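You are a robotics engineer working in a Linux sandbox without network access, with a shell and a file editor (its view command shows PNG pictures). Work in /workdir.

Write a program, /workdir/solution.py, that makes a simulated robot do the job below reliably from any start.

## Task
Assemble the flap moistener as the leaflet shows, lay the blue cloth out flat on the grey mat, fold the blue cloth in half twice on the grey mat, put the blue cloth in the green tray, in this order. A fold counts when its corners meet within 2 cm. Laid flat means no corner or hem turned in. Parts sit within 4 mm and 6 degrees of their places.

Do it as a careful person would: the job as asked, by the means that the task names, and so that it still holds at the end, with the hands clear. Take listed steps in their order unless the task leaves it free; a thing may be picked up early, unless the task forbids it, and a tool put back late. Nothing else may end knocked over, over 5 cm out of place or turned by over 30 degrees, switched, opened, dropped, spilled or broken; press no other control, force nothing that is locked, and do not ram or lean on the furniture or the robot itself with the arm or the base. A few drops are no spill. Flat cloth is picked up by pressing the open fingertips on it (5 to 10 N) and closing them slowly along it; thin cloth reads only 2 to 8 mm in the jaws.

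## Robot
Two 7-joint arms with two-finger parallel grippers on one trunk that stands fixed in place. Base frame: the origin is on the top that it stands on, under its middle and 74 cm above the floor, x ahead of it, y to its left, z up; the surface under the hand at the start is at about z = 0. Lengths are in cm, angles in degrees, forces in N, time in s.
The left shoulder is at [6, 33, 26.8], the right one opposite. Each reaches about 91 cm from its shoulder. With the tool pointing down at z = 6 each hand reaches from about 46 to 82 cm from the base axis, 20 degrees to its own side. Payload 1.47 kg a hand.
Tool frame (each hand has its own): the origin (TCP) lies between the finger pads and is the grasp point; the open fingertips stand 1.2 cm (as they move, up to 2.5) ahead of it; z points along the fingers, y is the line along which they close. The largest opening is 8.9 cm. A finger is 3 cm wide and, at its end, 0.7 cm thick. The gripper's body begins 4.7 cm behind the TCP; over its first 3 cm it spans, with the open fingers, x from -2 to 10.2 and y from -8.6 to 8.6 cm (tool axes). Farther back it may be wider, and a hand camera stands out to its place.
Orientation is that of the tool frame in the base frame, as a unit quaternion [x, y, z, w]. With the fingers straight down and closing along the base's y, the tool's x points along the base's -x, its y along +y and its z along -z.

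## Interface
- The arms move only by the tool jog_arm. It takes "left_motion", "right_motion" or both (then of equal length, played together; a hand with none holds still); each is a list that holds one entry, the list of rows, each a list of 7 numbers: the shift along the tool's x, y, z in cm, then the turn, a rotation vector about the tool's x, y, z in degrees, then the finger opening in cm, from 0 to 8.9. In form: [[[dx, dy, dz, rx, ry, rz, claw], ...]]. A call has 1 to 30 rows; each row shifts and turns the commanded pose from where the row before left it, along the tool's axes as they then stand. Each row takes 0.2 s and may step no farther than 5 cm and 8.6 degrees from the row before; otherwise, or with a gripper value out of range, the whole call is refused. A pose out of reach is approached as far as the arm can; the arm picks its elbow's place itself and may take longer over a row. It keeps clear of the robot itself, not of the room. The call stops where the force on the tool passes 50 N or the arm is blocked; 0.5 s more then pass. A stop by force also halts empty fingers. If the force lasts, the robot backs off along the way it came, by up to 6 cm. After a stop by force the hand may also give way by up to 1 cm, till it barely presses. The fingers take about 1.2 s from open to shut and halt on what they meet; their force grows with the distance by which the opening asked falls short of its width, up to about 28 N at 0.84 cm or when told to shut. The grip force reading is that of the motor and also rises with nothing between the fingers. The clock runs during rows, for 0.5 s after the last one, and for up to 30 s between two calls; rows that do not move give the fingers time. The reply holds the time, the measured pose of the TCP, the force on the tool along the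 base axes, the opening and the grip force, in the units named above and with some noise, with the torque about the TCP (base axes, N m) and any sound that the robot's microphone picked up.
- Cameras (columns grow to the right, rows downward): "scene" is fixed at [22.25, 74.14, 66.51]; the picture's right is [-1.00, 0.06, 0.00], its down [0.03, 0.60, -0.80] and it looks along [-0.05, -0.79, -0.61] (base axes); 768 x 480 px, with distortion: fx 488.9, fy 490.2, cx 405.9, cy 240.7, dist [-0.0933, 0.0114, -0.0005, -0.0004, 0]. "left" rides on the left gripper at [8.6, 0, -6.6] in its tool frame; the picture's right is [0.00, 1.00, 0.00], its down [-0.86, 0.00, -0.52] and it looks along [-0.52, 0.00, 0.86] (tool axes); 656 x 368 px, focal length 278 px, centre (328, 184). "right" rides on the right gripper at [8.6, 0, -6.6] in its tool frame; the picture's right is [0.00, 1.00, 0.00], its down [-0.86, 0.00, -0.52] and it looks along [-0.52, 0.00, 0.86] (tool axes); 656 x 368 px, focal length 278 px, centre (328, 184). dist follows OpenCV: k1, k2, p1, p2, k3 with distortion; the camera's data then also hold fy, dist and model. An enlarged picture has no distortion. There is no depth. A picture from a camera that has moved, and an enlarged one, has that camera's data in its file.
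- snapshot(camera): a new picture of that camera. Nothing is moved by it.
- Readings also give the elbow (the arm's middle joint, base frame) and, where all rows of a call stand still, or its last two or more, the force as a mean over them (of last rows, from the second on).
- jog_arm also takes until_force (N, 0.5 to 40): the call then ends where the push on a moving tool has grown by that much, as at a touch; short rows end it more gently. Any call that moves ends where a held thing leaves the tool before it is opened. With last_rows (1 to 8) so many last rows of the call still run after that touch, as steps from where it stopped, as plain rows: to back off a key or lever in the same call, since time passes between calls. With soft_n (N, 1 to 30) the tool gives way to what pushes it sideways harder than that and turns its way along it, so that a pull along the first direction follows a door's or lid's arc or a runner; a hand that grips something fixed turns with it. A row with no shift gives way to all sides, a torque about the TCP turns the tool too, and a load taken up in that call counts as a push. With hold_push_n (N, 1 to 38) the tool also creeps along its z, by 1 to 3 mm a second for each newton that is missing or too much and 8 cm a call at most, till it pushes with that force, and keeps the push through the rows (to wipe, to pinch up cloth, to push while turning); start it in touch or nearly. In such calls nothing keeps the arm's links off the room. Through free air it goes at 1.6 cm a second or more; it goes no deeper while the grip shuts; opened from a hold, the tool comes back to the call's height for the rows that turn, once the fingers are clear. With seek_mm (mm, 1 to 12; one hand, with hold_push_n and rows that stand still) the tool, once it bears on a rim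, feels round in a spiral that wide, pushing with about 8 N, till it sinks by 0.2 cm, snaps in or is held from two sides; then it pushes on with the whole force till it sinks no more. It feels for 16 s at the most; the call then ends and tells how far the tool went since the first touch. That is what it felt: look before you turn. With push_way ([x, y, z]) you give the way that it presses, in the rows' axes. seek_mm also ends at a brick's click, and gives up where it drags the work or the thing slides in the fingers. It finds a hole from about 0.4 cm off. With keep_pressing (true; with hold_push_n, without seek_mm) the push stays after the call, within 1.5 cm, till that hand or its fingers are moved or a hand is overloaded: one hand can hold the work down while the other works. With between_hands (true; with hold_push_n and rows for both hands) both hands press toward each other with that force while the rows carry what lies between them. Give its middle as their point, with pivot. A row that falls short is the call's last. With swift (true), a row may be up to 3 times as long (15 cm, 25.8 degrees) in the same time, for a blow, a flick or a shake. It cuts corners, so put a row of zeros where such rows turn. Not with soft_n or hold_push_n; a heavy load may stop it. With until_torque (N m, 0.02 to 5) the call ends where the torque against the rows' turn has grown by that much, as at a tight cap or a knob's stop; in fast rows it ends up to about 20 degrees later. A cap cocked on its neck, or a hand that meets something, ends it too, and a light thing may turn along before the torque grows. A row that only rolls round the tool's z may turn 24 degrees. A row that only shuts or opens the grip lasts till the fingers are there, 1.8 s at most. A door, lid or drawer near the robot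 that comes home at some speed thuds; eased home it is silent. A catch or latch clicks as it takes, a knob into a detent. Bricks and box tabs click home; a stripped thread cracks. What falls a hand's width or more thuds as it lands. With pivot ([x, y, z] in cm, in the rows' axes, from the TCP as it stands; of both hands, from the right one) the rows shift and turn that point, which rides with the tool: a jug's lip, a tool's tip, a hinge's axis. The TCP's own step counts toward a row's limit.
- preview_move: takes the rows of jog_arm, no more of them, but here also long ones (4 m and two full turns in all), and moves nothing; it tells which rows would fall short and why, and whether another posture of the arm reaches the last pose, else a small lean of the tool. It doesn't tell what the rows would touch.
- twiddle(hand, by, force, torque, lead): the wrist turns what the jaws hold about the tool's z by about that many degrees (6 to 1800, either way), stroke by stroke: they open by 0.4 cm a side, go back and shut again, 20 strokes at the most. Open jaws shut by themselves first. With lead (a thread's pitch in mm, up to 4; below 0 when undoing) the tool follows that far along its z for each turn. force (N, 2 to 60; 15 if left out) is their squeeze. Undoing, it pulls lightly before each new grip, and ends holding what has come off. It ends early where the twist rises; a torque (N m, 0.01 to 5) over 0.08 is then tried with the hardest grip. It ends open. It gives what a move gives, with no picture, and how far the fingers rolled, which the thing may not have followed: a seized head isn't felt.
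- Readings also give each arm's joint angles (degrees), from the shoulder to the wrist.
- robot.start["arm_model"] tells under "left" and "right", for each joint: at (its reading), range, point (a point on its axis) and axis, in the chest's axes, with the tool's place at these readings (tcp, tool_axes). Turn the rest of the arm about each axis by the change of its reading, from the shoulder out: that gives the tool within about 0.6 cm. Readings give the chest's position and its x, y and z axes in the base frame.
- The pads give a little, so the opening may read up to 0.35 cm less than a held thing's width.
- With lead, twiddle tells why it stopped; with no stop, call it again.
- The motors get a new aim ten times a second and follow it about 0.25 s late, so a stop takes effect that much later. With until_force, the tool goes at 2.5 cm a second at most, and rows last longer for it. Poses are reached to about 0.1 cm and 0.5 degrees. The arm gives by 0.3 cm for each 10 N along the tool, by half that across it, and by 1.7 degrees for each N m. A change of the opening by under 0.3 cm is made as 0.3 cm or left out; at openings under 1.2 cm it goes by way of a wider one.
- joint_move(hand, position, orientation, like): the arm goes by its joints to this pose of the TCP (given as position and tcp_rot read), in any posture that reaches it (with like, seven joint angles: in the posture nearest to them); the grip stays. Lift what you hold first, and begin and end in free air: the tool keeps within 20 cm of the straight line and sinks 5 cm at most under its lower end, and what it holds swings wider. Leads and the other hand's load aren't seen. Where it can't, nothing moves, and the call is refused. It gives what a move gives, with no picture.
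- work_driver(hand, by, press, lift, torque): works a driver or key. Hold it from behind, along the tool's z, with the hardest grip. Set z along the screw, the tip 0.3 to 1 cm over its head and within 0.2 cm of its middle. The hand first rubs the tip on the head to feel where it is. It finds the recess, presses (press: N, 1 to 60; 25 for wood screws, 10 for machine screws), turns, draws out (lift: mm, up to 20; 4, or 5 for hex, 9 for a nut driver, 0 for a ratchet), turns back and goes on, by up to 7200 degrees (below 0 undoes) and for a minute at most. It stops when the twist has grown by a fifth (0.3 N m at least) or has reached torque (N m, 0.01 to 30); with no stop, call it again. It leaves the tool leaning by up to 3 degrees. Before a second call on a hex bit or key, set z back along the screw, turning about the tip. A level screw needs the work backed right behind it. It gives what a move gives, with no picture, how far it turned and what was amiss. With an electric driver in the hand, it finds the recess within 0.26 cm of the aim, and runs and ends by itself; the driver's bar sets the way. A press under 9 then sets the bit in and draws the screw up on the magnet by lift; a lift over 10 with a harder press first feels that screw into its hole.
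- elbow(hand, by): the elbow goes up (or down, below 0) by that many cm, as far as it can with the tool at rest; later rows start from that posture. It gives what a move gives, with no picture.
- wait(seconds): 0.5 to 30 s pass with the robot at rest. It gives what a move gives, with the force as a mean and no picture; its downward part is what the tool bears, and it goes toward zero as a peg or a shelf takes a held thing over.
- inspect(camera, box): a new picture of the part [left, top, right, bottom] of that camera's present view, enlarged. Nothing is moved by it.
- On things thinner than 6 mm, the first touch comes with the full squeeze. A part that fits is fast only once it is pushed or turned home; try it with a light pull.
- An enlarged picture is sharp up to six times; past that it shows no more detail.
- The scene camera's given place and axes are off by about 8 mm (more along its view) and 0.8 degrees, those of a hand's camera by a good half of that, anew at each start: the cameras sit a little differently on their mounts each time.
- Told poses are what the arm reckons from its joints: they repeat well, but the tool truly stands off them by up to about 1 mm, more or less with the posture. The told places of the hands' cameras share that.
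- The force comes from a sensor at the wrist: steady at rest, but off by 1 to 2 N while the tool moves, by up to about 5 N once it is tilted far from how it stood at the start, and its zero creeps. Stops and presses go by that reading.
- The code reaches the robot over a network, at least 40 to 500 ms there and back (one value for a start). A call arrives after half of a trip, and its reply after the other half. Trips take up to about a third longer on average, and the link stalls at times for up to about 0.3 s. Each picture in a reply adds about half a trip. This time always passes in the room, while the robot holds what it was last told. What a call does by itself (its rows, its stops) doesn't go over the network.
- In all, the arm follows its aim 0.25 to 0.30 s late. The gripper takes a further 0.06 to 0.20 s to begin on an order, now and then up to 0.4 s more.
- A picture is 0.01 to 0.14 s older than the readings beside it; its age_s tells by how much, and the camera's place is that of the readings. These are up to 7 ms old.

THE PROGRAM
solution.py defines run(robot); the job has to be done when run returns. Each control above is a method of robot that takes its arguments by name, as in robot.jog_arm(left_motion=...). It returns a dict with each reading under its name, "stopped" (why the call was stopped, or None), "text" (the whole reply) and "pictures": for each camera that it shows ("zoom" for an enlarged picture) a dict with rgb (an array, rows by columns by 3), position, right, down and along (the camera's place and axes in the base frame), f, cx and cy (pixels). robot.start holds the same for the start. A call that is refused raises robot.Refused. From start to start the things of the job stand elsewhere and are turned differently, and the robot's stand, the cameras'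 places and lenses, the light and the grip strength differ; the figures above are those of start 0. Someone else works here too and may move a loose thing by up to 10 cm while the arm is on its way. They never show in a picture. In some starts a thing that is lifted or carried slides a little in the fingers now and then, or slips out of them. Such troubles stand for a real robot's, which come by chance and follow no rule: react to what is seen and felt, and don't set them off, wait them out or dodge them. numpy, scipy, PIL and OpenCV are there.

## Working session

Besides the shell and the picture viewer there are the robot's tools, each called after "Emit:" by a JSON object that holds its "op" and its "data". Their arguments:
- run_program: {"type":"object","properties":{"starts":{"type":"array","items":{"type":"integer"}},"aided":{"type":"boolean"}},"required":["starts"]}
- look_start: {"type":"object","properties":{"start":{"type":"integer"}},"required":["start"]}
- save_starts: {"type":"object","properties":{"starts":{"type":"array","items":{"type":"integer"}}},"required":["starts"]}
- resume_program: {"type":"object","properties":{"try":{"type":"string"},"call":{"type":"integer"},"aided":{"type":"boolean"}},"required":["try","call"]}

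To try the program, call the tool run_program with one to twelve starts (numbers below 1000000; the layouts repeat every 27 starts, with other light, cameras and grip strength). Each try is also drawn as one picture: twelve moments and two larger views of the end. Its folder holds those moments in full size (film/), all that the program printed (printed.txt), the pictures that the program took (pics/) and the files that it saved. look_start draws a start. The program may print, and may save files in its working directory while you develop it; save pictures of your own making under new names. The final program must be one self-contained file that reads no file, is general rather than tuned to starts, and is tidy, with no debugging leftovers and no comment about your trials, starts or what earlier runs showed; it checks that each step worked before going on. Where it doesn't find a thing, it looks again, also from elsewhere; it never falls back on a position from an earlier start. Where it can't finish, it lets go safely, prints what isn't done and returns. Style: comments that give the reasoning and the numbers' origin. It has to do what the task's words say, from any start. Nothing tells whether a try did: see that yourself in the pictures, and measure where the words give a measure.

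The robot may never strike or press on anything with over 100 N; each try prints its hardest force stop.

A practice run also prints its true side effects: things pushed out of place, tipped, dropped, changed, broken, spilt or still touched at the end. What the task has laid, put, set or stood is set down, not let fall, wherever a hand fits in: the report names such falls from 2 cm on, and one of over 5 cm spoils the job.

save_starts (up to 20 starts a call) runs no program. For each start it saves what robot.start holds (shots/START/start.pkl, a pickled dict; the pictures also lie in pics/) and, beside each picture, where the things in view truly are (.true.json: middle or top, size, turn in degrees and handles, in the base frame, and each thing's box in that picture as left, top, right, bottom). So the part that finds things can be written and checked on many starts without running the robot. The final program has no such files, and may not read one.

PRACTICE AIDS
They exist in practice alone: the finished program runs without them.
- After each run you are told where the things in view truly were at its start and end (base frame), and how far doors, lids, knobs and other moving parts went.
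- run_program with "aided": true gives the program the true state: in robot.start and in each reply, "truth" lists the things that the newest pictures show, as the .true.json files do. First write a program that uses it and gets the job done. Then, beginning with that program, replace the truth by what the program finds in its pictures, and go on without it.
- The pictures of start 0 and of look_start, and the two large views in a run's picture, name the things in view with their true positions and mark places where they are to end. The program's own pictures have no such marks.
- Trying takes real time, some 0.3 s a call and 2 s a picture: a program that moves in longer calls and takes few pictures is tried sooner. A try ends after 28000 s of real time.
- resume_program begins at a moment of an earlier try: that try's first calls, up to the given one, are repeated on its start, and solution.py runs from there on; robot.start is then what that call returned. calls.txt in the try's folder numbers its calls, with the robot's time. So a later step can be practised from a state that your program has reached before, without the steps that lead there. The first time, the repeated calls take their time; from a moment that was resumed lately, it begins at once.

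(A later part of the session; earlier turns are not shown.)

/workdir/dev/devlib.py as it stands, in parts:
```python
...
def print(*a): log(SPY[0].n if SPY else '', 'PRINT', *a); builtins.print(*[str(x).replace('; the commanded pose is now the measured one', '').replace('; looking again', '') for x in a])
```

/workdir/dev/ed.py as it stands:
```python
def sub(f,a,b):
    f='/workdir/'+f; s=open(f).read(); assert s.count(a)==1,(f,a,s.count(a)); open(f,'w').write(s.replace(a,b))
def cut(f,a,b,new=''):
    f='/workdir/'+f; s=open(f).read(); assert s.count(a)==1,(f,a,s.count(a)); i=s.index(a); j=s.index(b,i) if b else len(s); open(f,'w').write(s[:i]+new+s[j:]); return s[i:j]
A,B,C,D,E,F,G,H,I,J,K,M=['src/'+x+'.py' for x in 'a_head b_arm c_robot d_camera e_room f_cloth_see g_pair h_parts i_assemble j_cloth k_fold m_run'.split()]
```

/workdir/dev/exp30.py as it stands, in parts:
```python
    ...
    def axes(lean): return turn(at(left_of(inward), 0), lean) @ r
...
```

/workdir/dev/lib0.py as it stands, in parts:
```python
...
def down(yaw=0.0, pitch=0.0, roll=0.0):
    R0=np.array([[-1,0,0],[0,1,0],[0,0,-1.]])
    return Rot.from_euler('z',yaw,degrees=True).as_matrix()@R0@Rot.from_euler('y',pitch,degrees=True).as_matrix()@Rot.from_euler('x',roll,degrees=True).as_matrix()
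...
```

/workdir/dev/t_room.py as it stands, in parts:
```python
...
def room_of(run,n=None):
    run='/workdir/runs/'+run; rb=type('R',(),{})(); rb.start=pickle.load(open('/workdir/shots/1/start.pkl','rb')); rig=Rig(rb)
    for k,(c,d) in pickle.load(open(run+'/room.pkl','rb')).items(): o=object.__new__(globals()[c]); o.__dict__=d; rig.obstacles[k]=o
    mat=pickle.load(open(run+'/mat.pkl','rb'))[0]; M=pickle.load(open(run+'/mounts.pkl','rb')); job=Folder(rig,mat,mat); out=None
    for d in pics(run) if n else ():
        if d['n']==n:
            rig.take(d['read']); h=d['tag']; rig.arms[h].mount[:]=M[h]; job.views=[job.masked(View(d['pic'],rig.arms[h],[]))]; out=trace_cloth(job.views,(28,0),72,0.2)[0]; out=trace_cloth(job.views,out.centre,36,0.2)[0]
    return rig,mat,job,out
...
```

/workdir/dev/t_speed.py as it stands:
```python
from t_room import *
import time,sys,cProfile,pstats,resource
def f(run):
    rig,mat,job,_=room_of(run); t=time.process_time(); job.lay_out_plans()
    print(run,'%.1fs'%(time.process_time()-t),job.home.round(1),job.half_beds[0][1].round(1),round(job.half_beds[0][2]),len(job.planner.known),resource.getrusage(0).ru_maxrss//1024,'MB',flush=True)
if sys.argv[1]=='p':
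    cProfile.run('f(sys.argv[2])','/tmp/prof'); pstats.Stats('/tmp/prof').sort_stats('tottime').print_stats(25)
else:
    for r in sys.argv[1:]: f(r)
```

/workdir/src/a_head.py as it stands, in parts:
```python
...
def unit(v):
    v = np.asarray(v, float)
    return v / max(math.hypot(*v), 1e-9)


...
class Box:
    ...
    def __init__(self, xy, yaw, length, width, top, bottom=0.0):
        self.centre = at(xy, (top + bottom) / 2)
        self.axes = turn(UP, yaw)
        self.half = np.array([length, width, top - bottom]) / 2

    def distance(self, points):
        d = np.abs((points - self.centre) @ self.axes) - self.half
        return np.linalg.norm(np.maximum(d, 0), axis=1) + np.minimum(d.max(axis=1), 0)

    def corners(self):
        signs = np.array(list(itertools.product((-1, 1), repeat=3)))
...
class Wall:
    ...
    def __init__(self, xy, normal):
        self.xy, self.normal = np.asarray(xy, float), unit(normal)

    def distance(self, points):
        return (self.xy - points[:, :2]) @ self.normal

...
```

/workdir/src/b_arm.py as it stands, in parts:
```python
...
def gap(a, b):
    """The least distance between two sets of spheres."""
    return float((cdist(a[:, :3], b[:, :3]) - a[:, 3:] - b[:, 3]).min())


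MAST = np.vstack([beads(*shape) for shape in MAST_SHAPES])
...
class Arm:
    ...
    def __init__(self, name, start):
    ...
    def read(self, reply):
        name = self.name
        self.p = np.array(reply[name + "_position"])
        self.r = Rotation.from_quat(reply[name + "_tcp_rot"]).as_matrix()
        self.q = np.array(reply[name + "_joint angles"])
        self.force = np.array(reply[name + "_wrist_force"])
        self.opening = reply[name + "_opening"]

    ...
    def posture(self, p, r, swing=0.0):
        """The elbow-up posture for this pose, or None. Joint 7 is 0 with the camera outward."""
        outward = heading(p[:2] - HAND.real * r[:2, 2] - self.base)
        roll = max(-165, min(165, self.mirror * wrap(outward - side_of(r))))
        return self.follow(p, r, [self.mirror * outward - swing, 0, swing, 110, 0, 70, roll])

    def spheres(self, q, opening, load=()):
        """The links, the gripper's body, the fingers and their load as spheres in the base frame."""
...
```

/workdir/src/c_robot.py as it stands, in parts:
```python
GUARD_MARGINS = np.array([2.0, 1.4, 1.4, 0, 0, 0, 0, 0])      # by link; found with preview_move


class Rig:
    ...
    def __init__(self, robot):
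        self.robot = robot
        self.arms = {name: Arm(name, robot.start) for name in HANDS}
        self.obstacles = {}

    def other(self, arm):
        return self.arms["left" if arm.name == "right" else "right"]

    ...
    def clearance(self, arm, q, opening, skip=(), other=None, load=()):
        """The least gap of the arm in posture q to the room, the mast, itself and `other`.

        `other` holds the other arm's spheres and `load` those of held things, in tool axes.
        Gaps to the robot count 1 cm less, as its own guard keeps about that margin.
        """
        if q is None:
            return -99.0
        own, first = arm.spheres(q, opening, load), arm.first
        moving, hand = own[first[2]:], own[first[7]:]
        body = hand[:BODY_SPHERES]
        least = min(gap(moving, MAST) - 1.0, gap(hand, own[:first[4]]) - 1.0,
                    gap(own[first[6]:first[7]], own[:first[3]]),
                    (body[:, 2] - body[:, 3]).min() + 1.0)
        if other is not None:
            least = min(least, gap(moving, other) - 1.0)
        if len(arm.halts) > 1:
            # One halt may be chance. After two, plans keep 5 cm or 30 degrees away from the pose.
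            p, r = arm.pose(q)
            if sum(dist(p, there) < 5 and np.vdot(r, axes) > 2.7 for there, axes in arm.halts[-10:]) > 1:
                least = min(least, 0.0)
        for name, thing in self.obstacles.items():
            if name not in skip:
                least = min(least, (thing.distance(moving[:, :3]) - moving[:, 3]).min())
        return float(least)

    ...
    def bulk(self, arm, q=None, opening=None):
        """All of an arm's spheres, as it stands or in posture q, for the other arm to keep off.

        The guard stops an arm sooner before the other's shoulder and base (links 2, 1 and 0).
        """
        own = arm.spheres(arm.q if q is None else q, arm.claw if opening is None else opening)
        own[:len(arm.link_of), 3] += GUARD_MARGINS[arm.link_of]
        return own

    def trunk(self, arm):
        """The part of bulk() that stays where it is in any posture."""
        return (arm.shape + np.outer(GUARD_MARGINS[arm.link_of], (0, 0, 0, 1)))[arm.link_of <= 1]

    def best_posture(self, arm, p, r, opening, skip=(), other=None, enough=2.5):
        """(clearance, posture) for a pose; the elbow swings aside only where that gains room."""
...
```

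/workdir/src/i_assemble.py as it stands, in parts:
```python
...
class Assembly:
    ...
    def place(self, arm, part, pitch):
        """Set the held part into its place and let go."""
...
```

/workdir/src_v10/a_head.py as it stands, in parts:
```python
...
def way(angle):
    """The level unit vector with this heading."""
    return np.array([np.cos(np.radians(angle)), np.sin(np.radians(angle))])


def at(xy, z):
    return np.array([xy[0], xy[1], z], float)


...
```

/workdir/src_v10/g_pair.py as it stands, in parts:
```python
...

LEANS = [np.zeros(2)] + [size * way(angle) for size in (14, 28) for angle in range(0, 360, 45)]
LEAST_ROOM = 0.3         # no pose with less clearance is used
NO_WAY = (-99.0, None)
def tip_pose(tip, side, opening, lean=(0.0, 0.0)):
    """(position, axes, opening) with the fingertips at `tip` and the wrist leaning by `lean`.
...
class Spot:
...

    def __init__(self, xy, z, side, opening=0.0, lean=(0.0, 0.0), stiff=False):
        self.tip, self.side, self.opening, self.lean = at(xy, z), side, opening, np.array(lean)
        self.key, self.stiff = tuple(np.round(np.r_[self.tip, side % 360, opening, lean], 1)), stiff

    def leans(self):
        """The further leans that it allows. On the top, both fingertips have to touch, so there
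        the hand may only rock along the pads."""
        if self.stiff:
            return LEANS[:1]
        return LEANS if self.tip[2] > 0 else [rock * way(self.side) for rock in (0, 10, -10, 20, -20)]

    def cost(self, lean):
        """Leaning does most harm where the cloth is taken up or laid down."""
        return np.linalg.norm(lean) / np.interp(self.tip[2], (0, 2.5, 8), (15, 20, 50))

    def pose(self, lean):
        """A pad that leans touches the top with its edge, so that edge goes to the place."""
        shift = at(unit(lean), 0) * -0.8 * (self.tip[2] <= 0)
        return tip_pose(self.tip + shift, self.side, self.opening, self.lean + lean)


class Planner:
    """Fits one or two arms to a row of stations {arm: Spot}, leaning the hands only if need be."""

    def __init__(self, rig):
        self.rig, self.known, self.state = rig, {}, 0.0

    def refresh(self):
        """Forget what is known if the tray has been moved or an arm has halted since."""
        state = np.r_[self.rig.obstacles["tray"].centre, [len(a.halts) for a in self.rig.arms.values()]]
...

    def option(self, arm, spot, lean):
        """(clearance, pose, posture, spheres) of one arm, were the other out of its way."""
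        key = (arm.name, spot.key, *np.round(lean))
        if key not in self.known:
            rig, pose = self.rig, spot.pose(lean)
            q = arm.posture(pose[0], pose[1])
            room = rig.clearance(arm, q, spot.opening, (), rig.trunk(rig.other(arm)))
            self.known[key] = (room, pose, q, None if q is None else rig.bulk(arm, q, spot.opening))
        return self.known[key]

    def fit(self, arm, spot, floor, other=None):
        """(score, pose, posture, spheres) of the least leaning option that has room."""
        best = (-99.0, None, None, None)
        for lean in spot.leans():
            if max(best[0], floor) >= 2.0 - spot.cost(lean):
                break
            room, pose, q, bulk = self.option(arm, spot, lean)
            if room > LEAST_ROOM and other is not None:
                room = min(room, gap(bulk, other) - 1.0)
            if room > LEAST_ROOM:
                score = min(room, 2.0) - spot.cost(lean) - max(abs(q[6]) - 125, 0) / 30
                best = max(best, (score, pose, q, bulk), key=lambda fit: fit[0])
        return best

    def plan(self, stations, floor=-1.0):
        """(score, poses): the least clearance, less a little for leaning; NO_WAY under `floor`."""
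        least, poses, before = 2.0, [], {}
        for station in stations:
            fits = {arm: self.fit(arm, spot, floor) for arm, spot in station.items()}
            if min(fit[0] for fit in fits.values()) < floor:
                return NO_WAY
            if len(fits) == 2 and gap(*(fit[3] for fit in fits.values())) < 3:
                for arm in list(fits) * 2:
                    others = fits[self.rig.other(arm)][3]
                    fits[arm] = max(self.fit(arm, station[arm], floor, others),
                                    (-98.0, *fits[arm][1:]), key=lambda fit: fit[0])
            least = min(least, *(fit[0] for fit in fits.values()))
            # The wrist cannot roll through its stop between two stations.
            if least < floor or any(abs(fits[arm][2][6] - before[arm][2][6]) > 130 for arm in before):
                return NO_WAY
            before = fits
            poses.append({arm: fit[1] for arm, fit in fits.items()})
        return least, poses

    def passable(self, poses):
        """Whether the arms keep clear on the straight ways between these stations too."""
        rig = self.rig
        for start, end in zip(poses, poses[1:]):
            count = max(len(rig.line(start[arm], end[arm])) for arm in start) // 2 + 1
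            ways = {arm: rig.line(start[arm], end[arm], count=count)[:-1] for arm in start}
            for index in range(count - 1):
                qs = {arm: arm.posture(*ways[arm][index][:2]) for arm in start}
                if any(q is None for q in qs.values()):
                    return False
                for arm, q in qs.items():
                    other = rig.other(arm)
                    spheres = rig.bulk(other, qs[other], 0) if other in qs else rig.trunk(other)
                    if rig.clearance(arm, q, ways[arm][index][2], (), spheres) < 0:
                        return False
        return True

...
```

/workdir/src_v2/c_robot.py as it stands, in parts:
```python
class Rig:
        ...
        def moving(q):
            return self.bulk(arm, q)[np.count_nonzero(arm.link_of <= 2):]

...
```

```bash
cd /workdir/dev; grep -n "best_posture\|\.clearance(" ../src/[d-i]_*.py | cut -c1-170; python3 - <<'EOF'
from ed import *
sub(A,'''        self.half = np.array([length, width, top - bottom]) / 2

    def distance(self, points):
        d = np.abs((points - self.centre) @ self.axes) - self.half
        return np.linalg.norm(np.maximum(d, 0), axis=1) + np.minimum(d.max(axis=1), 0)
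''','''        self.half = np.array([length, width, top - bottom]) / 2
        self.radius = math.hypot(*self.half)

    def distance(self, points):
        beyond = np.abs(self.axes.T @ (points - self.centre).T) - self.half[:, None]
        return np.hypot.reduce(np.maximum(beyond, 0)) + np.minimum(beyond.max(axis=0), 0)
''')
sub(A,'''        self.xy, self.normal = np.asarray(xy, float), unit(normal)

    def distance(self, points):
        return (self.xy - points[:, :2]) @ self.normal''','''        self.centre, self.normal, self.radius = at(xy, 0), unit(normal), math.inf

    def distance(self, points):
        return (self.centre - points)[:, :2] @ self.normal''')
sub(C,'''        least = min(gap(moving, MAST) - 1.0,''','''        least = min(AMPLE_ROOM, gap(moving, MAST) - 1.0,''')
sub(C,'''        for name, thing in self.obstacles.items():
            if name not in skip:
                least = min(least, (thing.distance(moving[:, :3]) - moving[:, 3]).min())
        return float(least)''','''        things = [thing for name, thing in self.obstacles.items() if name not in skip]
        spans = cdist(np.reshape([thing.centre for thing in things], (-1, 3)), moving[:, :3])
        for thing, span in zip(things, (spans - moving[:, 3]).min(axis=1)):
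            if span - thing.radius < least:
                least = min(least, (thing.distance(moving[:, :3]) - moving[:, 3]).min())
        return float(least)''')
sub(C,'''GUARD_MARGINS = np.array([2.0, 1.4, 1.4, 0, 0, 0, 0, 0])      # by link; found with preview_move
''','''# The robot's guard stops an arm this much sooner before these links of the other (preview_move).
GUARD_MARGINS = np.array([2.0, 1.4, 1.4, 0, 0, 0, 0])
AMPLE_ROOM = 4.0         # more clearance than this is worth nothing
''')
sub(C,'''
        The guard stops an arm sooner before the other's shoulder and base (links 2, 1 and 0).
        """''','''XX''')
sub(C,'''for the other arm to keep off.
XX''','''for the other arm to keep off."""''')
sub(G,'''LEANS = [np.zeros(2)] + [size * way(angle) for size in (14, 28) for angle in range(0, 360, 45)]''','''LEANS = [(0, 0), *itertools.product((14, 28), range(0, 360, 45))]      # (size, heading)''')
cut(G,'    def __init__(self, xy, z, side,','class Planner','''    def __init__(self, xy, z, side, opening=0.0, lean=(0.0, 0.0), stiff=False):
        self.tip, self.side, self.opening, self.lean = at(xy, z), side, opening, lean
        self.stiff = stiff

    def key(self):
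        return tuple(round(10 * float(v)) for v in (*self.tip, self.side % 360, self.opening, *self.lean))

    def leans(self):
        """(cost, size, heading) of the further leans that it allows.

        Leaning does most harm where the cloth is taken up or laid down. On the top, both
        fingertips have to touch, so there the hand may only rock along the pads.
        """
        rocks = [(rock, self.side) for rock in (0, 10, -10, 20, -20)]
        dear = np.interp(self.tip[2], (0, 2.5, 8), (15, 20, 50))
        return ((abs(size) / dear, size, toward) for size, toward in (
            LEANS[:1] if self.stiff else LEANS if self.tip[2] > 0 else rocks))

    def pose(self, lean):
        """A pad that leans touches the top with its edge, so that edge goes to the place."""
        shift = at(unit(lean), 0) * -0.8 * (self.tip[2] <= 0)
        return tip_pose(self.tip + shift, self.side, self.opening, lean + self.lean)


''')
cut(G,'    def option(self','    def plan(self','''    def option(self, arm, spot, lean):
        """(clearance, pose, posture) of one arm, were the other out of its way."""
        rig, pose = self.rig, spot.pose(lean)
        q = arm.posture(pose[0], pose[1])
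        room = rig.clearance(arm, q, spot.opening, (), rig.trunk(rig.other(arm)))
        return (room, pose, q) if room > LEAST_ROOM else None

    def fit(self, arm, spot, floor, other=None):
        """(score, pose, posture) of the least leaning option that has room."""
        best, known = (-99.0, None, None), self.known.setdefault((arm.name, spot.key()), {})
        for cost, size, toward in spot.leans():
            if max(best[0], floor) >= 2.0 - cost:
                break
            if (size, toward) not in known:
                known[size, toward] = self.option(arm, spot, size * way(toward))
            if known[size, toward] is None:
                continue
            room, pose, q = known[size, toward]
            score = 2.0 - cost - max(abs(q[6]) - 125, 0) / 30
            if other is not None and score > max(best[0], floor):
                room = min(room, gap(self.rig.bulk(arm, q, spot.opening), other) - 1.0)
            if room > LEAST_ROOM and score + min(room - 2.0, 0) > best[0]:
                best = (score + min(room - 2.0, 0), pose, q)
        return best

''')
cut(G,'    def plan(self','    def passable','''    def plan(self, stations, floor=-1.0):
        """(score, poses): the least clearance, less a little for leaning; NO_WAY under `floor`."""
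        def bulk(arm):
            return self.rig.bulk(arm, fits[arm][2], station[arm].opening)

        least, poses, before = 2.0, [], {}
        for station in stations:
            fits = {arm: self.fit(arm, spot, floor) for arm, spot in station.items()}
            if min(fit[0] for fit in fits.values()) < floor:
                return NO_WAY
            if len(fits) == 2 and gap(*map(bulk, fits)) < 3:
                for arm in list(fits) * 2:
                    fits[arm] = max(self.fit(arm, station[arm], floor, bulk(self.rig.other(arm))),
                                    (-98.0, *fits[arm][1:]), key=lambda fit: fit[0])
            least = min(least, *(fit[0] for fit in fits.values()))
            # The wrist cannot roll through its stop between two stations.
            if least < floor or any(abs(fits[arm][2][6] - before[arm][2][6]) > 130 for arm in before):
                return NO_WAY
            before = fits
            poses.append({arm: fit[1] for arm, fit in fits.items()})
        return least, poses

''')
sub(C,'''    def trunk(self, arm):
        """The part of bulk() that stays where it is in any posture."""
        return (arm.shape + np.outer(GUARD_MARGINS[arm.link_of], (0, 0, 0, 1)))[arm.link_of <= 1]

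''','')
sub(C,'''        self.obstacles = {}
''','''        self.obstacles = {}
        # Each arm's base, which stays where it is in any posture.
        self.trunks = {arm: self.bulk(arm)[:arm.first[2]] for arm in self.arms.values()}
''')
import re,glob
for f in glob.glob('/workdir/src/*.py'):
    s=open(f).read(); t=re.sub(r'\.trunk\(((?:self|rig)\.other\(arm\)|arm|other)\)',r'.trunks[\1]',s)
    if t!=s: open(f,'w').write(t)
sub('dev/t_room.py',"o.__dict__=d; rig.obstacles[k]=o","o.__dict__=d; rig.obstacles[k]=o; d.setdefault('radius',np.inf if c=='Wall' else np.linalg.norm(d.get('half',0))); 'xy' in d and d.setdefault('centre',at(d['xy'],0))")
EOF
grep -n "trunk(\|\.half\[.*\] *[-+]*= \|wall.*\.xy\|\.half *[-+]*= \|\.lean\b" ../src/*.py | cut -c1-170;  OMP_NUM_THREADS=1 python3 t_speed.py 074_start17 074_start22;  OMP_NUM_THREADS=1 python3 t_speed.py p 074_start22 | cut -c1-130 | head -26
```

```text
../src/g_pair.py:62:            room = rig.clearance(arm, q, spot.opening, (), rig.trunk(rig.other(arm)))
../src/g_pair.py:113:                    if rig.clearance(arm, q, ways[arm][index][2], (), spheres) < 0:
../src/i_assemble.py:130:            room, q = self.rig.best_posture(arm, p + UP * rise, r, part.width + part.spare, skip,
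../src/i_assemble.py:237:            room = min(rig.best_posture(arm, p + step, r, 0, skip, other)[0] for step in (0 * UP, high, shift))
../src/a_head.py:94:        self.half = np.array([length, width, top - bottom]) / 2
../src/g_pair.py:24:        self.tip, self.side, self.opening, self.lean = at(xy, z), side, opening, lean
../src/g_pair.py:28:        return tuple(round(10 * float(v)) for v in (*self.tip, self.side % 360, self.opening, *self.lean))
../src/g_pair.py:44:        return tip_pose(self.tip + shift, self.side, self.opening, lean + self.lean)
../src/j_cloth.py:25:        self.inward, self.xy, self.lean = inward, edge + inward * self.depth, np.array(lean)
../src/j_cloth.py:44:        return (Spot(xy, CLOTH_HOVER, side, self.opening, self.lean),
../src/j_cloth.py:45:                Spot(xy - unit(self.lean) * 0.8, 0, side, self.opening,
../src/j_cloth.py:46:                     self.lean - self.inward * self.dip(self.opening), self.layers > 0))
../src/k_fold.py:79:        end, lean = goal.xy - out * 0.3, grip.lean + tilt @ np.array([out, left_of(out)])
../src/k_fold.py:82:                      side + swing * share, 0, grip.lean + (lean - grip.lean) * part, share == 1)
074_start17 10.6s [28.2 14. ] [32.2  8. ] 180 15609 117 MB
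074_start22 28.6s [ 23.5 -16. ] [ 19.3 -14.6] 135 52351 150 MB
074_start22 41.5s [ 23.5 -16. ] [ 19.3 -14.6] 135 52351 150 MB
Sat Dec 26 06:22:37 2026    /tmp/prof

         40809613 function calls (40801713 primitive calls) in 41.656 seconds

   Ordered by: internal time
   List reduced from 306 to 25 due to restriction <25>

   ncalls  tottime  percall  cumtime  percall filename:lineno(function)
   196118    3.994    0.000    4.801    0.000 <string>:305(frames)
   386559    3.907    0.000    3.907    0.000 {built-in method scipy.spatial._distance_pybind.cdist_euclidean}
   330818    2.331    0.000    7.927    0.000 <string>:173(gap)
   196118    2.106    0.000    7.767    0.000 <string>:355(spheres)
  1058757    1.682    0.000    1.682    0.000 {method 'reduce' of 'numpy.ufunc' objects}
    71793    1.579    0.000    5.045    0.000 <string>:316(follow)
    33223    1.272    0.000    3.108    0.000 <string>:2855(arc)
   145102    1.250    0.000    1.842    0.000 <string>:97(distance)
  1533992    1.171    0.000    1.171    0.000 {built-in method numpy.array}
   282234    1.076    0.000    1.803    0.000 <string>:237(reach)
    70986    0.964    0.000    8.912    0.000 <string>:383(clearance)
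   123421    0.959    0.000   27.233    0.000 <string>:1298(fit)
   330070    0.759    0.000    1.254    0.000 <string>:55(turn)
   344318    0.726    0.000    1.066    0.000 <string>:228(seen_from_link)
   235400    0.534    0.000    0.688    0.000 <string>:29(unit)
   196118    0.517    0.000    0.517    0.000 {built-in method numpy._core._multiarray_umath.c_einsum}
```

```bash
cd /workdir/dev; sed -n 126,140p ../src/i_assemble.py; sed -n 234,242p ../src/i_assemble.py; grep -n "blocked" ../runs/074_start6/spy.txt | head -2 | cut -c1-420; cat > walls.py <<'EOF'
from t_room import *
import re,sys
for run in sys.argv[1:]:
    rig,mat,job,_=room_of(run); W=rig.obstacles['wall']; print('==',run,W.centre,W.normal)
    for l in open('/workdir/runs/%s/spy.txt'%run):
        for h,p,o,q in re.findall(r'([LR])\d+ p(\[.*?\]) f\[.*?\] o([\d.]+) q(\[.*?\])',l):
            arm=rig.arms['left' if h=='L' else 'right']; q=np.array(eval(re.sub(r'(?<=[\d.])\s+(?=[-\d])',',',q)),float); S=arm.spheres(q,float(o)); d=W.distance(S[:,:3])-S[:,3]; k=d.argmin()
            if d.min()<0.8 or 'blocked' in l:
                pl=arm.posture(*arm.pose(q)); d2=None
                if pl is not None: S2=arm.spheres(pl,float(o)); d2=(W.distance(S2[:,:3])-S2[:,3]).min().round(1)
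                print(l.split()[0],h,p,'q',q.round().astype(int),'wall %.1f link %s z %.0f plan %s'%(d.min(),arm.link_of[k] if k<len(arm.link_of) else 'hand',S[k,2],d2),re.findall(r'(\w+ \w+ (?:is )?blocked)',l))
EOF
OMP_NUM_THREADS=1 python3 walls.py 074_start6 074_start12 074_start22 074_start25 | cut -c1-170 | head -60
```

```text
        """The clearance for taking or leaving a part there, and for hovering over that place."""
        (p, r), least = grasp_pose(part, origin, side, pitch), 2.5
        other = self.rig.fixed_bulk(self.rig.other(arm))
        for rise in (0, HOVER):
            room, q = self.rig.best_posture(arm, p + UP * rise, r, part.width + part.spare, skip,
                                            other)
            if q is None:
                return room
            least = min(least, room)
        return least - max(abs(q[6]) - 110, 0) / 40

    def placings(self, arm, part, pitch, seat, yaw):
        """(clearance, side) of the better way round for this hand to put a part in its place."""
        skip = [other.name for other in (part, *self.built, self.well)]
        return max((self.room(arm, part, seat, side, pitch, skip)
                rig.arms.values(), range(90, 450, 180 if offset.any() else 90), LEANS[:1] if walled else LEANS):
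            p, r, _ = tip_pose(start, along + side, 0, lean)
            other = rig.fixed_bulk(rig.other(arm))
            room = min(rig.best_posture(arm, p + step, r, 0, skip, other)[0] for step in (0 * UP, high, shift))
            options.append((min(room, 2) - np.linalg.norm(lean) / 30 - (side % 180 == 0) / 3, arm, p, r))
        room, arm, p, r = max(options, key=lambda option: option[0])
        if room < -1:
            return False
        rig.travel(arm, p + high, r, 0, skip)
328:328 2678 906.4 jog_arm {} L9 p[29.7, 38.42, 17.53] f[0.1, 0.1, 0.0] o3.04 q[-3, -46, -9, 162, -6, 63, 22] the left forearm leant on something, up to 36 N hardest press of base, trunk or arm so far: 35 N stops so far: 1 stopped in row 9 (left hand): the arm was blocked; the commanded pose is now the measured one
338:338 2736 931.6 jog_arm {} L15 p[23.52, 35.42, 25.58] f[-0.3, -0.1, -0.5] o0.36 q[-14, -58, -4, 154, 6, 90, 54] R15 p[18.99, 16.77, 25.44] f[-0.2, 0.8, 0.5] o0.21 q[66, 7, 9, 103, -1, 68, 3] the left forearm leant on something, up to 70 N hardest press of base, trunk or arm so far: 69 N stops so far: 2 stopped in row 11 (left hand): the arm was blocked (forearm on something outside); the commanded pose is now the 
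== 074_start6 [-18.5  40.8   0. ] [-0.7  0.7]
328 L [29.7, 38.42, 17.53] q [ -3 -46  -9 162  -6  63  22] wall -0.5 link 4 z 50 plan 2.3 ['arm was blocked']
331 L [24.78, 39.32, 11.53] q [-11 -55 -10 177  -9  58  27] wall -1.3 link 4 z 47 plan 1.9 []
338 L [23.52, 35.42, 25.58] q [-14 -58  -4 154   6  90  54] wall -0.5 link 4 z 47 plan 1.7 ['arm was blocked']
338 R [18.99, 16.77, 25.44] q [ 66   7   9 103  -1  68   3] wall 37.9 link hand z 34 plan 37.9 ['arm was blocked']
351 L [18.09, 15.24, 15.54] q [ 49 -46  16 165   1  65 -58] wall 0.5 link 3 z 51 plan 2.5 ['arm was blocked']
353 L [14.88, 14.77, 12.05] q [ 63 -44  14 170  -2  60 -64] wall 1.9 link 3 z 51 plan 4.3 ['arm was blocked']
361 L [14.33, 15.7, 11.77] q [ 70 -46   7 172  -7  61 -62] wall 2.1 link 3 z 51 plan 3.4 ['arm was blocked']
374 L [28.26, 38.34, 5.36] q [  14  -32  -37  174  -33   37 -126] wall -0.4 link 4 z 52 plan 6.7 ['arm was blocked']
374 R [6.15, 14.45, 5.55] q [ 55  15  31 136   7  21  32] wall 31.2 link hand z 13 plan 31.2 ['arm was blocked']
397 L [26.25, 35.87, 15.07] q [ 12 -38 -18 160 -11  72 -64] wall -0.2 link 4 z 52 plan 3.9 ['arm was blocked']
397 R [22.87, 14.35, 14.92] q [ 66  11   4 116  -1  51   9] wall 42.5 link hand z 25 plan 42.5 ['arm was blocked']
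572 L [21.37, 29.79, 32.72] q [  22  -40  -11  133    0  113 -119] wall -0.1 link 4 z 52 plan 2.0 []
587 L [16.27, 17.54, 13.11] q [ 16 -59  47 165  31  77  39] wall -0.4 link 3 z 45 plan 2.8 ['arm was blocked']
589 L [16.69, 15.45, 12.79] q [ 14 -55  51 163  32  73  42] wall 1.3 link 3 z 46 plan 5.0 ['arm was blocked']
597 L [16.04, 17.18, 12.47] q [ 19 -55  46 166  28  74  44] wall 0.1 link 3 z 46 plan 3.7 ['arm was blocked']
599 L [16.69, 15.55, 12.31] q [ 18 -51  48 164  29  70  46] wall 1.6 link 3 z 48 plan 5.2 ['arm was blocked']
607 L [16.7, 16.24, 12.35] q [ 28 -46  37 165  19  67  54] wall 1.7 link 3 z 50 plan 4.7 ['arm was blocked']
609 L [16.04, 16.67, 12.84] q [ 30 -49  36 166  20  69  55] wall 0.3 link 3 z 49 plan 3.7 ['arm was blocked']
618 L [16.17, 16.45, 11.87] q [ 35 -43  31 167  15  65  58] wall 2.2 link 3 z 51 plan 4.8 ['arm was blocked']
620 L [15.6, 16.9, 12.34] q [ 37 -47  30 168  15  67  58] wall 0.4 link 3 z 50 plan 3.4 ['arm was blocked']
628 L [15.33, 17.37, 11.95] q [ 36 -47  31 168  16  68  60] wall 0.4 link 3 z 50 plan 3.6 ['arm was blocked']
630 L [15.21, 17.47, 11.98] q [ 36 -47  31 168  16  68  59] wall 0.4 link 3 z 50 plan 3.6 ['arm was blocked']
638 L [16.25, 16.65, 11.75] q [ 35 -43  31 167  14  65  56] wall 2.2 link 3 z 51 plan 4.8 ['arm was blocked']
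640 L [15.57, 17.08, 12.15] q [ 37 -47  30 168  15  67  55] wall 0.4 link 3 z 50 plan 3.4 ['arm was blocked']
648 L [15.35, 17.39, 11.85] q [ 36 -47  31 168  16  67  58] wall 0.4 link 3 z 50 plan 3.6 ['arm was blocked']
650 L [16.12, 16.39, 12.18] q [ 34 -44  31 166  15  66  57] wall 1.9 link 3 z 51 plan 4.5 ['arm was blocked']
668 L [8.5, 19.8, 28.61] q [ 94 -63   1 150  -8 103   3] wall 2.6 link 4 z 45 plan 3.2 ['arm was blocked']
668 R [8.81, -6.9, 28.2] q [ 76 -43   5 144   3  79 -10] wall 45.2 link hand z 35 plan 45.2 ['arm was blocked']
669 L [8.33, 19.67, 28.54] q [ 95 -63   1 150  -8 103   3] wall 2.9 link 4 z 45 plan 3.6 ['arm was blocked']
669 R [8.81, -6.9, 28.2] q [ 76 -43   5 144   3  79 -10] wall 45.2 link hand z 35 plan 45.2 ['arm was blocked']
670 L [8.25, 19.61, 28.48] q [ 95 -62   1 150  -8 102   3] wall 3.1 link 4 z 45 plan 3.8 ['arm was blocked']
670 R [8.82, -6.9, 28.2] q [ 76 -43   5 144   3  79 -10] wall 45.2 link hand z 35 plan 45.2 ['arm was blocked']
671 L [8.16, 19.57, 28.44] q [ 94 -62   1 150  -7 102   2] wall 2.8 link 4 z 45 plan 3.4 ['arm was blocked']
671 R [8.81, -6.9, 28.2] q [ 76 -43   5 144   3  79 -10] wall 45.2 link hand z 35 plan 45.2 ['arm was blocked']
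705 L [15.66, 11.93, 21.36] q [ 38 -47  27 153  12  78 -11] wall 0.3 link 3 z 50 plan 4.2 ['arm was blocked']
711 L [15.07, 9.84, 20.54] q [ 37 -44  31 151  14  75   2] wall 1.6 link 3 z 51 plan 5.9 ['arm was blocked']
714 L [10.93, 15.54, 45.32] q [ 44 -45  17 112   2 117   2] wall 0.9 link 4 z 51 plan 6.0 ['arm was blocked']
725 L [18.14, 13.69, 19.85] q [ 29 -47  28 155  13  76   1] wall 1.3 link 3 z 50 plan 3.4 ['arm was blocked']
728 L [10.91, 15.58, 45.39] q [ 43 -45  18 112   2 117  -4] wall 0.9 link 4 z 51 plan 6.3 ['arm was blocked']
742 L [9.23, 13.58, 22.33] q [ 81 -52   4 156  -2  82   5] wall 1.9 link 3 z 49 plan 3.3 ['arm was blocked']
744 L [8.09, 14.78, 19.29] q [ 84 -53   5 162  -2  79  11] wall 2.2 link 3 z 48 plan 3.9 ['arm was blocked']
847 L [21.41, 29.81, 32.71] q [  19  -39   -9  133    0  113 -120] wall 0.5 link 4 z 52 plan 2.2 []
== 074_start12 [47.9 25.3  0. ] [0.7 0.7]
154 L [8.91, 10.56, 28.14] q [ 87 -51  -3 148  -2  83  -4] wall 0.2 link 4 z 49 plan 1.3 []
509 L [18.54, 7.47, 6.94] q [ 95 -31 -48 173 136  11 -45] wall 0.4 link 4 z 51 plan None []
510 L [18.3, 6.78, 8.17] q [100 -33 -47 169 135   2 -37] wall -0.4 link 4 z 50 plan None ['arm was blocked']
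510 R [14.07, -3.67, 8.57] q [ 41 -28  40 168  45  28 -47] wall 36.6 link hand z 17 plan 36.6 ['arm was blocked']
511 L [20.58, 6.01, 7.96] q [105 -30 -53 166 128   3 -33] wall -0.1 link 4 z 51 plan 6.6 ['arm was blocked']
512 L [23.45, 6.11, 7.94] q [107 -30 -58 165 114   2 -23] wall -0.6 link 4 z 50 plan 5.2 ['arm was blocked']
== 074_start22 [47.9 25.4  0. ] [0.7 0.7]
253 L [31.9, 27.9, 3.02] q [ 39 -14 -34 169 -20  23  25] wall 0.7 link hand z 10 plan 0.7 []
426 L [9.31, 7.78, 28.19] q [100 -46 -12 145  -9  81   5] wall -0.9 link 4 z 50 plan 2.8 ['arm was blocked']
426 R [10.56, -21.87, 28.2] q [ 45 -79   9 155   8 103 -42] wall 51.5 link hand z 35 plan 51.5 ['arm was blocked']
430 L [10.88, 9.59, 31.77] q [ 95 -48 -10 140  -8  88   1] wall -0.9 link 4 z 49 plan 2.9 ['arm was blocked']
473 L [9.44, 6.54, 28.09] q [105 -44 -16 143 -12  80   8] wall -0.9 link 4 z 50 plan 3.6 ['arm was blocked']
473 R [11.0, -20.94, 28.36] q [ 21 -59   9 149  18 111 115] wall 47.3 link 6 z 51 plan 47.3 ['arm was blocked']
478 L [10.08, 7.79, 29.92] q [100 -46 -13 141 -10  84   4] wall -1.0 link 4 z 50 plan 3.3 ['arm was blocked']
571 L [9.62, 15.62, 28.3] q [ 78 -59 -10 150   4  92 -16] wall -0.5 link 4 z 45 plan 5.7 []
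617 L [9.62, 16.61, 28.15] q [ 75 -62 -10 151   4  94 -18] wall -0.1 link 4 z 44 plan 6.8 []
```

```bash
cd /workdir; sed -n '300,303p' runs/074_start6/calls.txt | cut -c1-300; ls runs/074_start6; grep -c joint_move runs/074_start*/spy.txt; sed -n '318,340p' runs/074_start6/spy.txt | cut -c1-210
```

```text
300 813.0 s jog_arm
301 815.5 s jog_arm
302 815.8 s snapshot
303 819.0 s jog_arm
calls.txt
film
film.png
fits.pkl
log.txt
mat.pkl
mounts.pkl
outs.pkl
pics
pics.pkl
printed.txt
room.pkl
solution.py
spy.txt
runs/074_start12/spy.txt:20
runs/074_start17/spy.txt:9
runs/074_start18/spy.txt:7
runs/074_start2/spy.txt:4
runs/074_start22/spy.txt:24
runs/074_start24/spy.txt:8
runs/074_start25/spy.txt:38
runs/074_start26/spy.txt:16
runs/074_start4/spy.txt:3
runs/074_start6/spy.txt:26
runs/074_start8/spy.txt:8
runs/074_start9/spy.txt:5
318 2602 865.3 jog_arm {'hold_push_n': 8} R11 p[14.56, 0.17, 2.94] f[-0.1, -1.5, 14.1] o0.36 q[4, 1, 67, 157, 53, 21, 63]
319 2615 870.1 jog_arm {} L16 p[47.4, 14.85, 28.06] f[-0.1, -0.3, -0.4] o0.31 q[13, -4, 10, 113, 0, 71, 68] R16 p[28.68, -3.73, 28.24] f[0.0, 0.9, 0.3] o0.36 q[17, -24, 29, 128, 12, 73, -4]
320 2622 873.0 jog_arm {'until_force': 2.5} L15 p[49.96, 17.4, 27.99] f[-1.4, -1.5, -0.6] o0.36 q[11, -1, 8, 110, 0, 72, 64] R15 p[26.09, -6.15, 28.26] f[1.2, 1.9, 0.4] o0.36 q[18, -32, 28, 133, 14, 75, -6] sto
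321 2639 879.7 jog_arm {} L25 p[28.33, 39.26, 3.54] f[-0.7, -0.8, -0.1] o0.36 q[10, -12, -45, 165, 22, 41, -7] R25 p[5.81, 15.41, 3.04] f[0.7, 0.8, 3.4] o0.36 q[43, 31, 47, 123, -36, 40, 71]
322 2643 881.3 jog_arm {} L1 p[28.33, 39.27, 3.54] f[-0.2, 0.0, -0.4] o3.04 q[10, -12, -45, 165, 22, 41, -7] R1 p[5.79, 15.37, 2.88] f[-0.1, 0.7, 0.4] o2.96 q[44, 31, 46, 123, -36, 40, 71]
323 2648 883.9 jog_arm {} L5 p[35.34, 31.33, 14.54] f[-0.1, 0.0, -0.4] o3.85 q[7, -29, -4, 158, -2, 50, 50] R5 p[12.67, 8.29, 14.41] f[-0.2, 0.9, 0.3] o3.77 q[12, -8, 67, 135, 9, 48, 28]
324 2651 887.1 jog_arm {} L7 p[45.96, 32.98, 35.96] f[-0.2, 0.1, 0.0] o3.85 q[14, -15, -11, 110, -3, 84, 3]
325 2653 889.6 jog_arm {} R8 p[21.85, 14.94, 36.38] f[-0.3, 0.5, 0.1] o8.89 q[19, -20, 47, 116, 14, 53, 1]
326 2655 891.6 joint_move {} R0 p[21.75, 14.91, 36.47] f[-0.3, 0.5, 0.2] o8.89 q[71, -13, 2, 116, -6, 52, 16]
327 2656  snapshot {'camera': 'right'}
328 2678 906.4 jog_arm {} L9 p[29.7, 38.42, 17.53] f[0.1, 0.1, 0.0] o3.04 q[-3, -46, -9, 162, -6, 63, 22] the left forearm leant on something, up to 36 N hardest press of base, trunk or arm so far: 35 N stops s
329 2681 909.4 jog_arm {} L7 p[34.95, 40.77, 36.03] f[-0.2, 0.2, -0.2] o3.04 q[0, -35, -11, 125, -6, 88, 7] hardest press of base, trunk or arm so far: 35 N stops so far: 1
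330 2683 911.8 jog_arm {} R8 p[30.09, 17.91, 11.56] f[0.3, 1.0, 0.4] o2.99 q[63, 24, 1, 103, 0, 51, 11] hardest press of base, trunk or arm so far: 35 N stops so far: 1
331 2686 914.4 jog_arm {} L8 p[24.78, 39.32, 11.53] f[-0.1, 0.1, -0.3] o3.04 q[-11, -55, -10, 177, -9, 58, 27] hardest press of base, trunk or arm so far: 35 N stops so far: 1
332 2687 915.8 jog_arm {} L3 p[24.61, 39.08, 5.26] f[-0.2, -0.6, 0.1] o3.04 q[-8, -29, -16, 174, -7, 43, 23] R3 p[30.04, 17.86, 5.02] f[0.1, 0.7, 0.6] o2.99 q[65, 30, 0, 105, 0, 43, 10] hardest press of base, t
333 2692 918.6 jog_arm {'until_force': 3} L11 p[24.6, 39.06, 2.86] f[-0.2, 0.0, 1.2] o3.04 q[-7, -21, -17, 175, -6, 35, 21] hardest press of base, trunk or arm so far: 35 N stops so far: 1 stopped in row 10 (le
334 2698 921.4 jog_arm {'until_force': 3} R11 p[30.05, 17.89, 2.68] f[-0.5, 1.2, 1.5] o2.99 q[64, 33, 0, 106, 0, 40, 10] hardest press of base, trunk or arm so far: 35 N stops so far: 1 stopped in row 10 (right
335 2700  snapshot {'camera': 'right'}
336 2711 924.9 jog_arm {'hold_push_n': 8} L11 p[25.64, 37.94, 2.8] f[-1.6, 1.6, 8.1] o0.36 q[-4, -20, -15, 174, -3, 33, 24] hardest press of base, trunk or arm so far: 35 N stops so far: 1
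337 2722 927.9 jog_arm {'hold_push_n': 8} R11 p[29.03, 18.84, 2.62] f[0.9, -0.5, 7.3] o0.21 q[65, 34, 0, 104, 0, 40, 12] hardest press of base, trunk or arm so far: 35 N stops so far: 1
338 2736 931.6 jog_arm {} L15 p[23.52, 35.42, 25.58] f[-0.3, -0.1, -0.5] o0.36 q[-14, -58, -4, 154, 6, 90, 54] R15 p[18.99, 16.77, 25.44] f[-0.2, 0.8, 0.5] o0.21 q[66, 7, 9, 103, -1, 68, 3] the left forearm lea
339 2740 933.0 jog_arm {} R1 p[19.0, 16.77, 25.42] f[-0.1, 0.8, 0.6] o2.99 q[66, 7, 9, 103, -1, 68, 3] hardest press of base, trunk or arm so far: 69 N stops so far: 2
340 2744 934.5 jog_arm {} R1 p[19.05, 16.7, 29.39] f[-0.1, 0.7, 0.6] o3.8 q[66, 6, 9, 98, -1, 74, 3] hardest press of base, trunk or arm so far: 69 N stops so far: 2
```

```bash
cd /workdir/dev; python3 cl.py 074_start8 | cut -c1-150 | awk 'NR<=45' ; tail -4 ../runs/074_start8/spy.txt | cut -c1-260;  grep -n "not to be seen" ../runs/074_start22/log.txt | head -30 | cut -c1-50 | tr '\n' ';'
```

```text
== 074_start8
 | CLOTH BEGINS 249.5
155 A0.18 long 21 | p l 0.2 | trail
168 A0.65 long 39 | p l 0.3 r 0.2 | stretch 34.5 | spread38FT
194 A0.59 long 38 | p l 0.2 r 0.2 | stretch 23.7 | spread28FT
213 A0.97 long 40 sides [27.8 27.8 28.0 28.5] cut [1.9 0.5 1.5 0.2] over 25.0 T0.96 | ## flat 1:up 2.0/2.7/2.1 3:pleat 1.5/1.4/0.1 | cure [11. 13.] cu
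229 A0.98 long 40 sides [27.9 27.9 28.0 28.4] cut [0.1 0.5 1.5 0.2] over 25.0 T0.97 | ## flat 3:pleat 1.5/1.4/0.1 | !the left arm cannot make way
235 A0.98 long 40 sides [27.8 27.9 28.1 28.5] cut [0.2 0.4 1.6 0.1] over 25.0 T0.97 | ## flat 3:pleat 1.6/1.5/0.1 | !the left arm cannot make way
240 A0.98 long 40 sides [27.9 27.9 28.1 28.5] cut [0.2 0.5 1.5 0.2] over 25.0 T0.97 | ## flat 3:pleat 1.6/1.5/0.1 | !the left arm cannot make way
246 A0.98 long 40 sides [27.9 27.9 28.0 28.5] cut [0.1 0.5 1.4 0.2] over 24.9 T0.97 | ## flat 3:pleat 1.5/1.4/0.1 | !the left arm cannot make way
251 A0.98 long 40 sides [27.9 27.9 28.0 28.5] cut [0.1 0.5 1.5 0.2] over 24.9 T0.97 | ## flat 3:pleat 1.5/1.4/0.1 | !the left arm cannot make way
256 A0.98 long 40 sides [27.9 28. 28.0 28.4] cut [0.1 0.5 1.5 0.2] over 25.0 T0.97 | ## flat 3:pleat 1.5/1.5/0.1 | !the left arm cannot make way
261 A0.98 long 40 sides [27.9 27.9 28.0 28.5] cut [0.2 0.5 1.5 0.2] over 24.9 T0.97 | ## flat 3:pleat 1.5/1.4/0.1 | !the left arm cannot make way
266 A0.98 long 40 sides [27.9 27.9 28.0 28.5] cut [0.2 0.5 1.5 0.2] over 24.9 T0.97 | ## flat 3:pleat 1.5/1.4/0.1 | !the left arm cannot make way
271 A0.98 long 40 sides [27.9 27.9 28.0 28.4] cut [0.2 0.5 1.5 0.1] over 25.0 T0.97 | ## flat 3:pleat 1.5/1.4/0.1 | !the left arm cannot make way
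276 A0.98 long 40 sides [27.9 28.0 28.0 28.4] cut [0.1 0.5 1.5 0.2] over 25.0 T0.97 | ## flat 3:pleat 1.5/1.5/0.1 | !the left arm cannot make way
281 A0.98 long 40 sides [27.9 28. 28.0 28.5] cut [0.1 0.5 1.5 0.2] over 24.9 T0.97 | ## flat 3:pleat 1.5/1.4/0.1 | !the left arm cannot make way
286 A0.98 long 40 sides [27.9 28.0 28.0 28.4] cut [0.1 0.5 1.5 0.1] over 25.0 T0.97 | ## flat 3:pleat 1.6/1.5/0.1 | !the left arm cannot make way
291 A0.98 long 40 sides [27.9 28.0 28.0 28.4] cut [0.1 0.5 1.5 0.1] over 25.0 T0.97 | ## flat 3:pleat 1.5/1.5/0.1 | !the left arm cannot make way
296 A0.98 long 40 sides [27.9 27.9 28.0 28.5] cut [0.2 0.5 1.5 0.2] over 25.0 T0.97 | ## flat 3:pleat 1.5/1.5/0.1 | !the left arm cannot make way
301 A0.98 long 40 sides [27.9 27.9 28.0 28.5] cut [0.1 0.5 1.5 0.2] over 25.0 T0.97 | ## flat 3:pleat 1.5/1.4/0.1 | !the left arm cannot make way
306 A0.98 long 40 sides [27.9 27.9 28.0 28.5] cut [0.1 0.5 1.5 0.2] over 25.0 T0.97 | ## flat 3:pleat 1.5/1.4/0.1 | !the left arm cannot make way
311 A0.98 long 40 sides [27.8 28.0 28.1 28.5] cut [0.1 0.5 1.6 0.2] over 25.0 T0.97 | ## flat 3:pleat 1.6/1.5/0.1 | !the left arm cannot make way
316 A0.98 long 40 sides [27.9 28.0 28.0 28.4] cut [0.1 0.6 1.5 0.1] over 25.0 T0.97 | ## flat 3:pleat 1.5/1.4/0.1 | !the left arm cannot make way
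321 A0.98 long 40 sides [27.9 28.0 28.1 28.4] cut [0.1 0.5 1.6 0.2] over 25.0 T0.97 | ## flat 3:pleat 1.6/1.5/0.1 | !the left arm cannot make way
326 A0.98 long 40 sides [27.8 28.0 28.1 28.5] cut [0.1 0.5 1.5 0.2] over 25.0 T0.97 | ## flat 3:pleat 1.6/1.5/0.1 | !the left arm cannot make way
331 A0.98 long 40 sides [27.9 27.9 28.1 28.5] cut [0.1 0.5 1.5 0.2] over 24.9 T0.97 | ## flat 3:pleat 1.6/1.5/0.1 | !the left arm cannot make way
336 A0.98 long 40 sides [27.8 28.0 28.1 28.5] cut [0.1 0.5 1.5 0.2] over 25.0 T0.97 | ## flat 3:pleat 1.6/1.5/0.1 | !the left arm cannot make way
341 A0.98 long 40 sides [27.9 28.0 28.0 28.5] cut [0.1 0.5 1.5 0.2] over 25.0 T0.97 | ## flat 3:pleat 1.6/1.5/0.1 | !the left arm cannot make way
346 A0.98 long 40 sides [27.9 28.0 28.0 28.5] cut [0.1 0.5 1.5 0.2] over 25.0 T0.97 | ## flat 3:pleat 1.5/1.5/0.1 | !the left arm cannot make way
351 A0.98 long 40 sides [27.9 28.0 28.0 28.4] cut [0.1 0.5 1.5 0.2] over 25.0 T0.97 | ## flat 3:pleat 1.5/1.5/0.1 | !the left arm cannot make way
356 A0.98 long 40 sides [27.9 27.9 28.1 28.5] cut [0.2 0.5 1.5 0.2] over 25.0 T0.97 | ## flat 3:pleat 1.6/1.5/0.1 | !the left arm cannot make way
361 A0.98 long 40 sides [27.9 27.9 28.0 28.5] cut [0.1 0.5 1.4 0.2] over 24.9 T0.97 | ## flat 3:pleat 1.5/1.4/0.1 | !the left arm cannot make way
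366 A0.98 long 40 sides [27.9 27.9 28.0 28.5] cut [0.2 0.5 1.5 0.1] over 25.0 T0.97 | ## flat 3:pleat 1.5/1.4/0.1 | !the left arm cannot make way
371 A0.98 long 40 sides [27.9 27.9 28.1 28.5] cut [0.2 0.5 1.5 0.2] over 24.9 T0.97 | ## flat 3:pleat 1.6/1.5/0.1 | !the left arm cannot make way
376 A0.98 long 40 sides [27.9 28. 28.0 28.5] cut [0.1 0.5 1.5 0.2] over 25.0 T0.97 | ## flat 3:pleat 1.5/1.4/0.1 | !the left arm cannot make way
381 A0.98 long 40 sides [27.9 27.9 28.1 28.5] cut [0.1 0.5 1.5 0.2] over 25.0 T0.97 | ## flat 3:pleat 1.5/1.5/0.1 | !the left arm cannot make way
386 A0.98 long 40 sides [27.9 27.9 28.0 28.5] cut [0.1 0.5 1.5 0.2] over 25.0 T0.97 | ## flat 3:pleat 1.5/1.5/0.1 | !the left arm cannot make way
391 A0.98 long 40 sides [28.0 28.0 28.0 28.4] cut [0.1 0.5 1.5 0.2] over 25.0 T0.97 | ## flat 3:pleat 1.5/1.4/0.1 | !the left arm cannot make way
396 A0.98 long 40 sides [27.9 28.0 28.1 28.5] cut [0.2 0.5 1.5 0.2] over 25.0 T0.97 | ## flat 3:pleat 1.6/1.5/0.1 | !the left arm cannot make way
401 A0.98 long 40 sides [27.9 27.9 28.0 28.5] cut [0.2 0.5 1.5 0.2] over 25.0 T0.97 | ## flat 3:pleat 1.5/1.4/0.1 | !the left arm cannot make way
406 A0.98 long 40 sides [27.9 28.0 28.1 28.4] cut [0.1 0.5 1.6 0.1] over 25.0 T0.97 | ## flat 3:pleat 1.6/1.5/0.1 | !the left arm cannot make way
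411 A0.98 long 40 sides [27.9 27.9 28.0 28.5] cut [0.1 0.5 1.5 0.2] over 25.0 T0.97 | ## flat 3:pleat 1.5/1.5/0.1 | !the left arm cannot make way
416 A0.98 long 40 sides [27.9 28. 28.0 28.5] cut [0.1 0.5 1.5 0.2] over 25.0 T0.97 | ## flat 3:pleat 1.5/1.4/0.1 | !the left arm cannot make way
455 3228 1362.7 jog_arm {} R6 p[27.94, 8.61, 36.47] f[-0.2, 0.9, 0.4] o8.84 q[67, -19, -4, 122, -3, 53, 5]
456 3229  snapshot {'camera': 'right'}
457 3236 1369.6 jog_arm {} R6 p[13.76, -3.99, 36.0] f[-0.6, 0.7, 0.3] o8.84 q[74, -34, 0, 125, 0, 88, 0]
458 3237 1371.0 jog_arm {} L2 p[40.76, 13.08, 35.99] f[-0.5, -0.2, -0.3] o8.88 q[38, -14, -6, 110, -1, 84, 1]
286:894 PRINT cloth: the cloth is not to be seen; ;287:895 PRINT cloth: the cloth is not to be seen; ;288:896 PRINT cloth: the cloth is not to be seen; ;289:897 PRINT cloth: the cloth is not to be seen; ;290:898 PRINT cloth: the cloth is not to be seen; ;291:899 PRINT cloth: the cloth is not to be seen; ;292:900 PRINT cloth: the cloth is not to be seen; ;293:901 PRINT cloth: the cloth is not to be seen; ;
```

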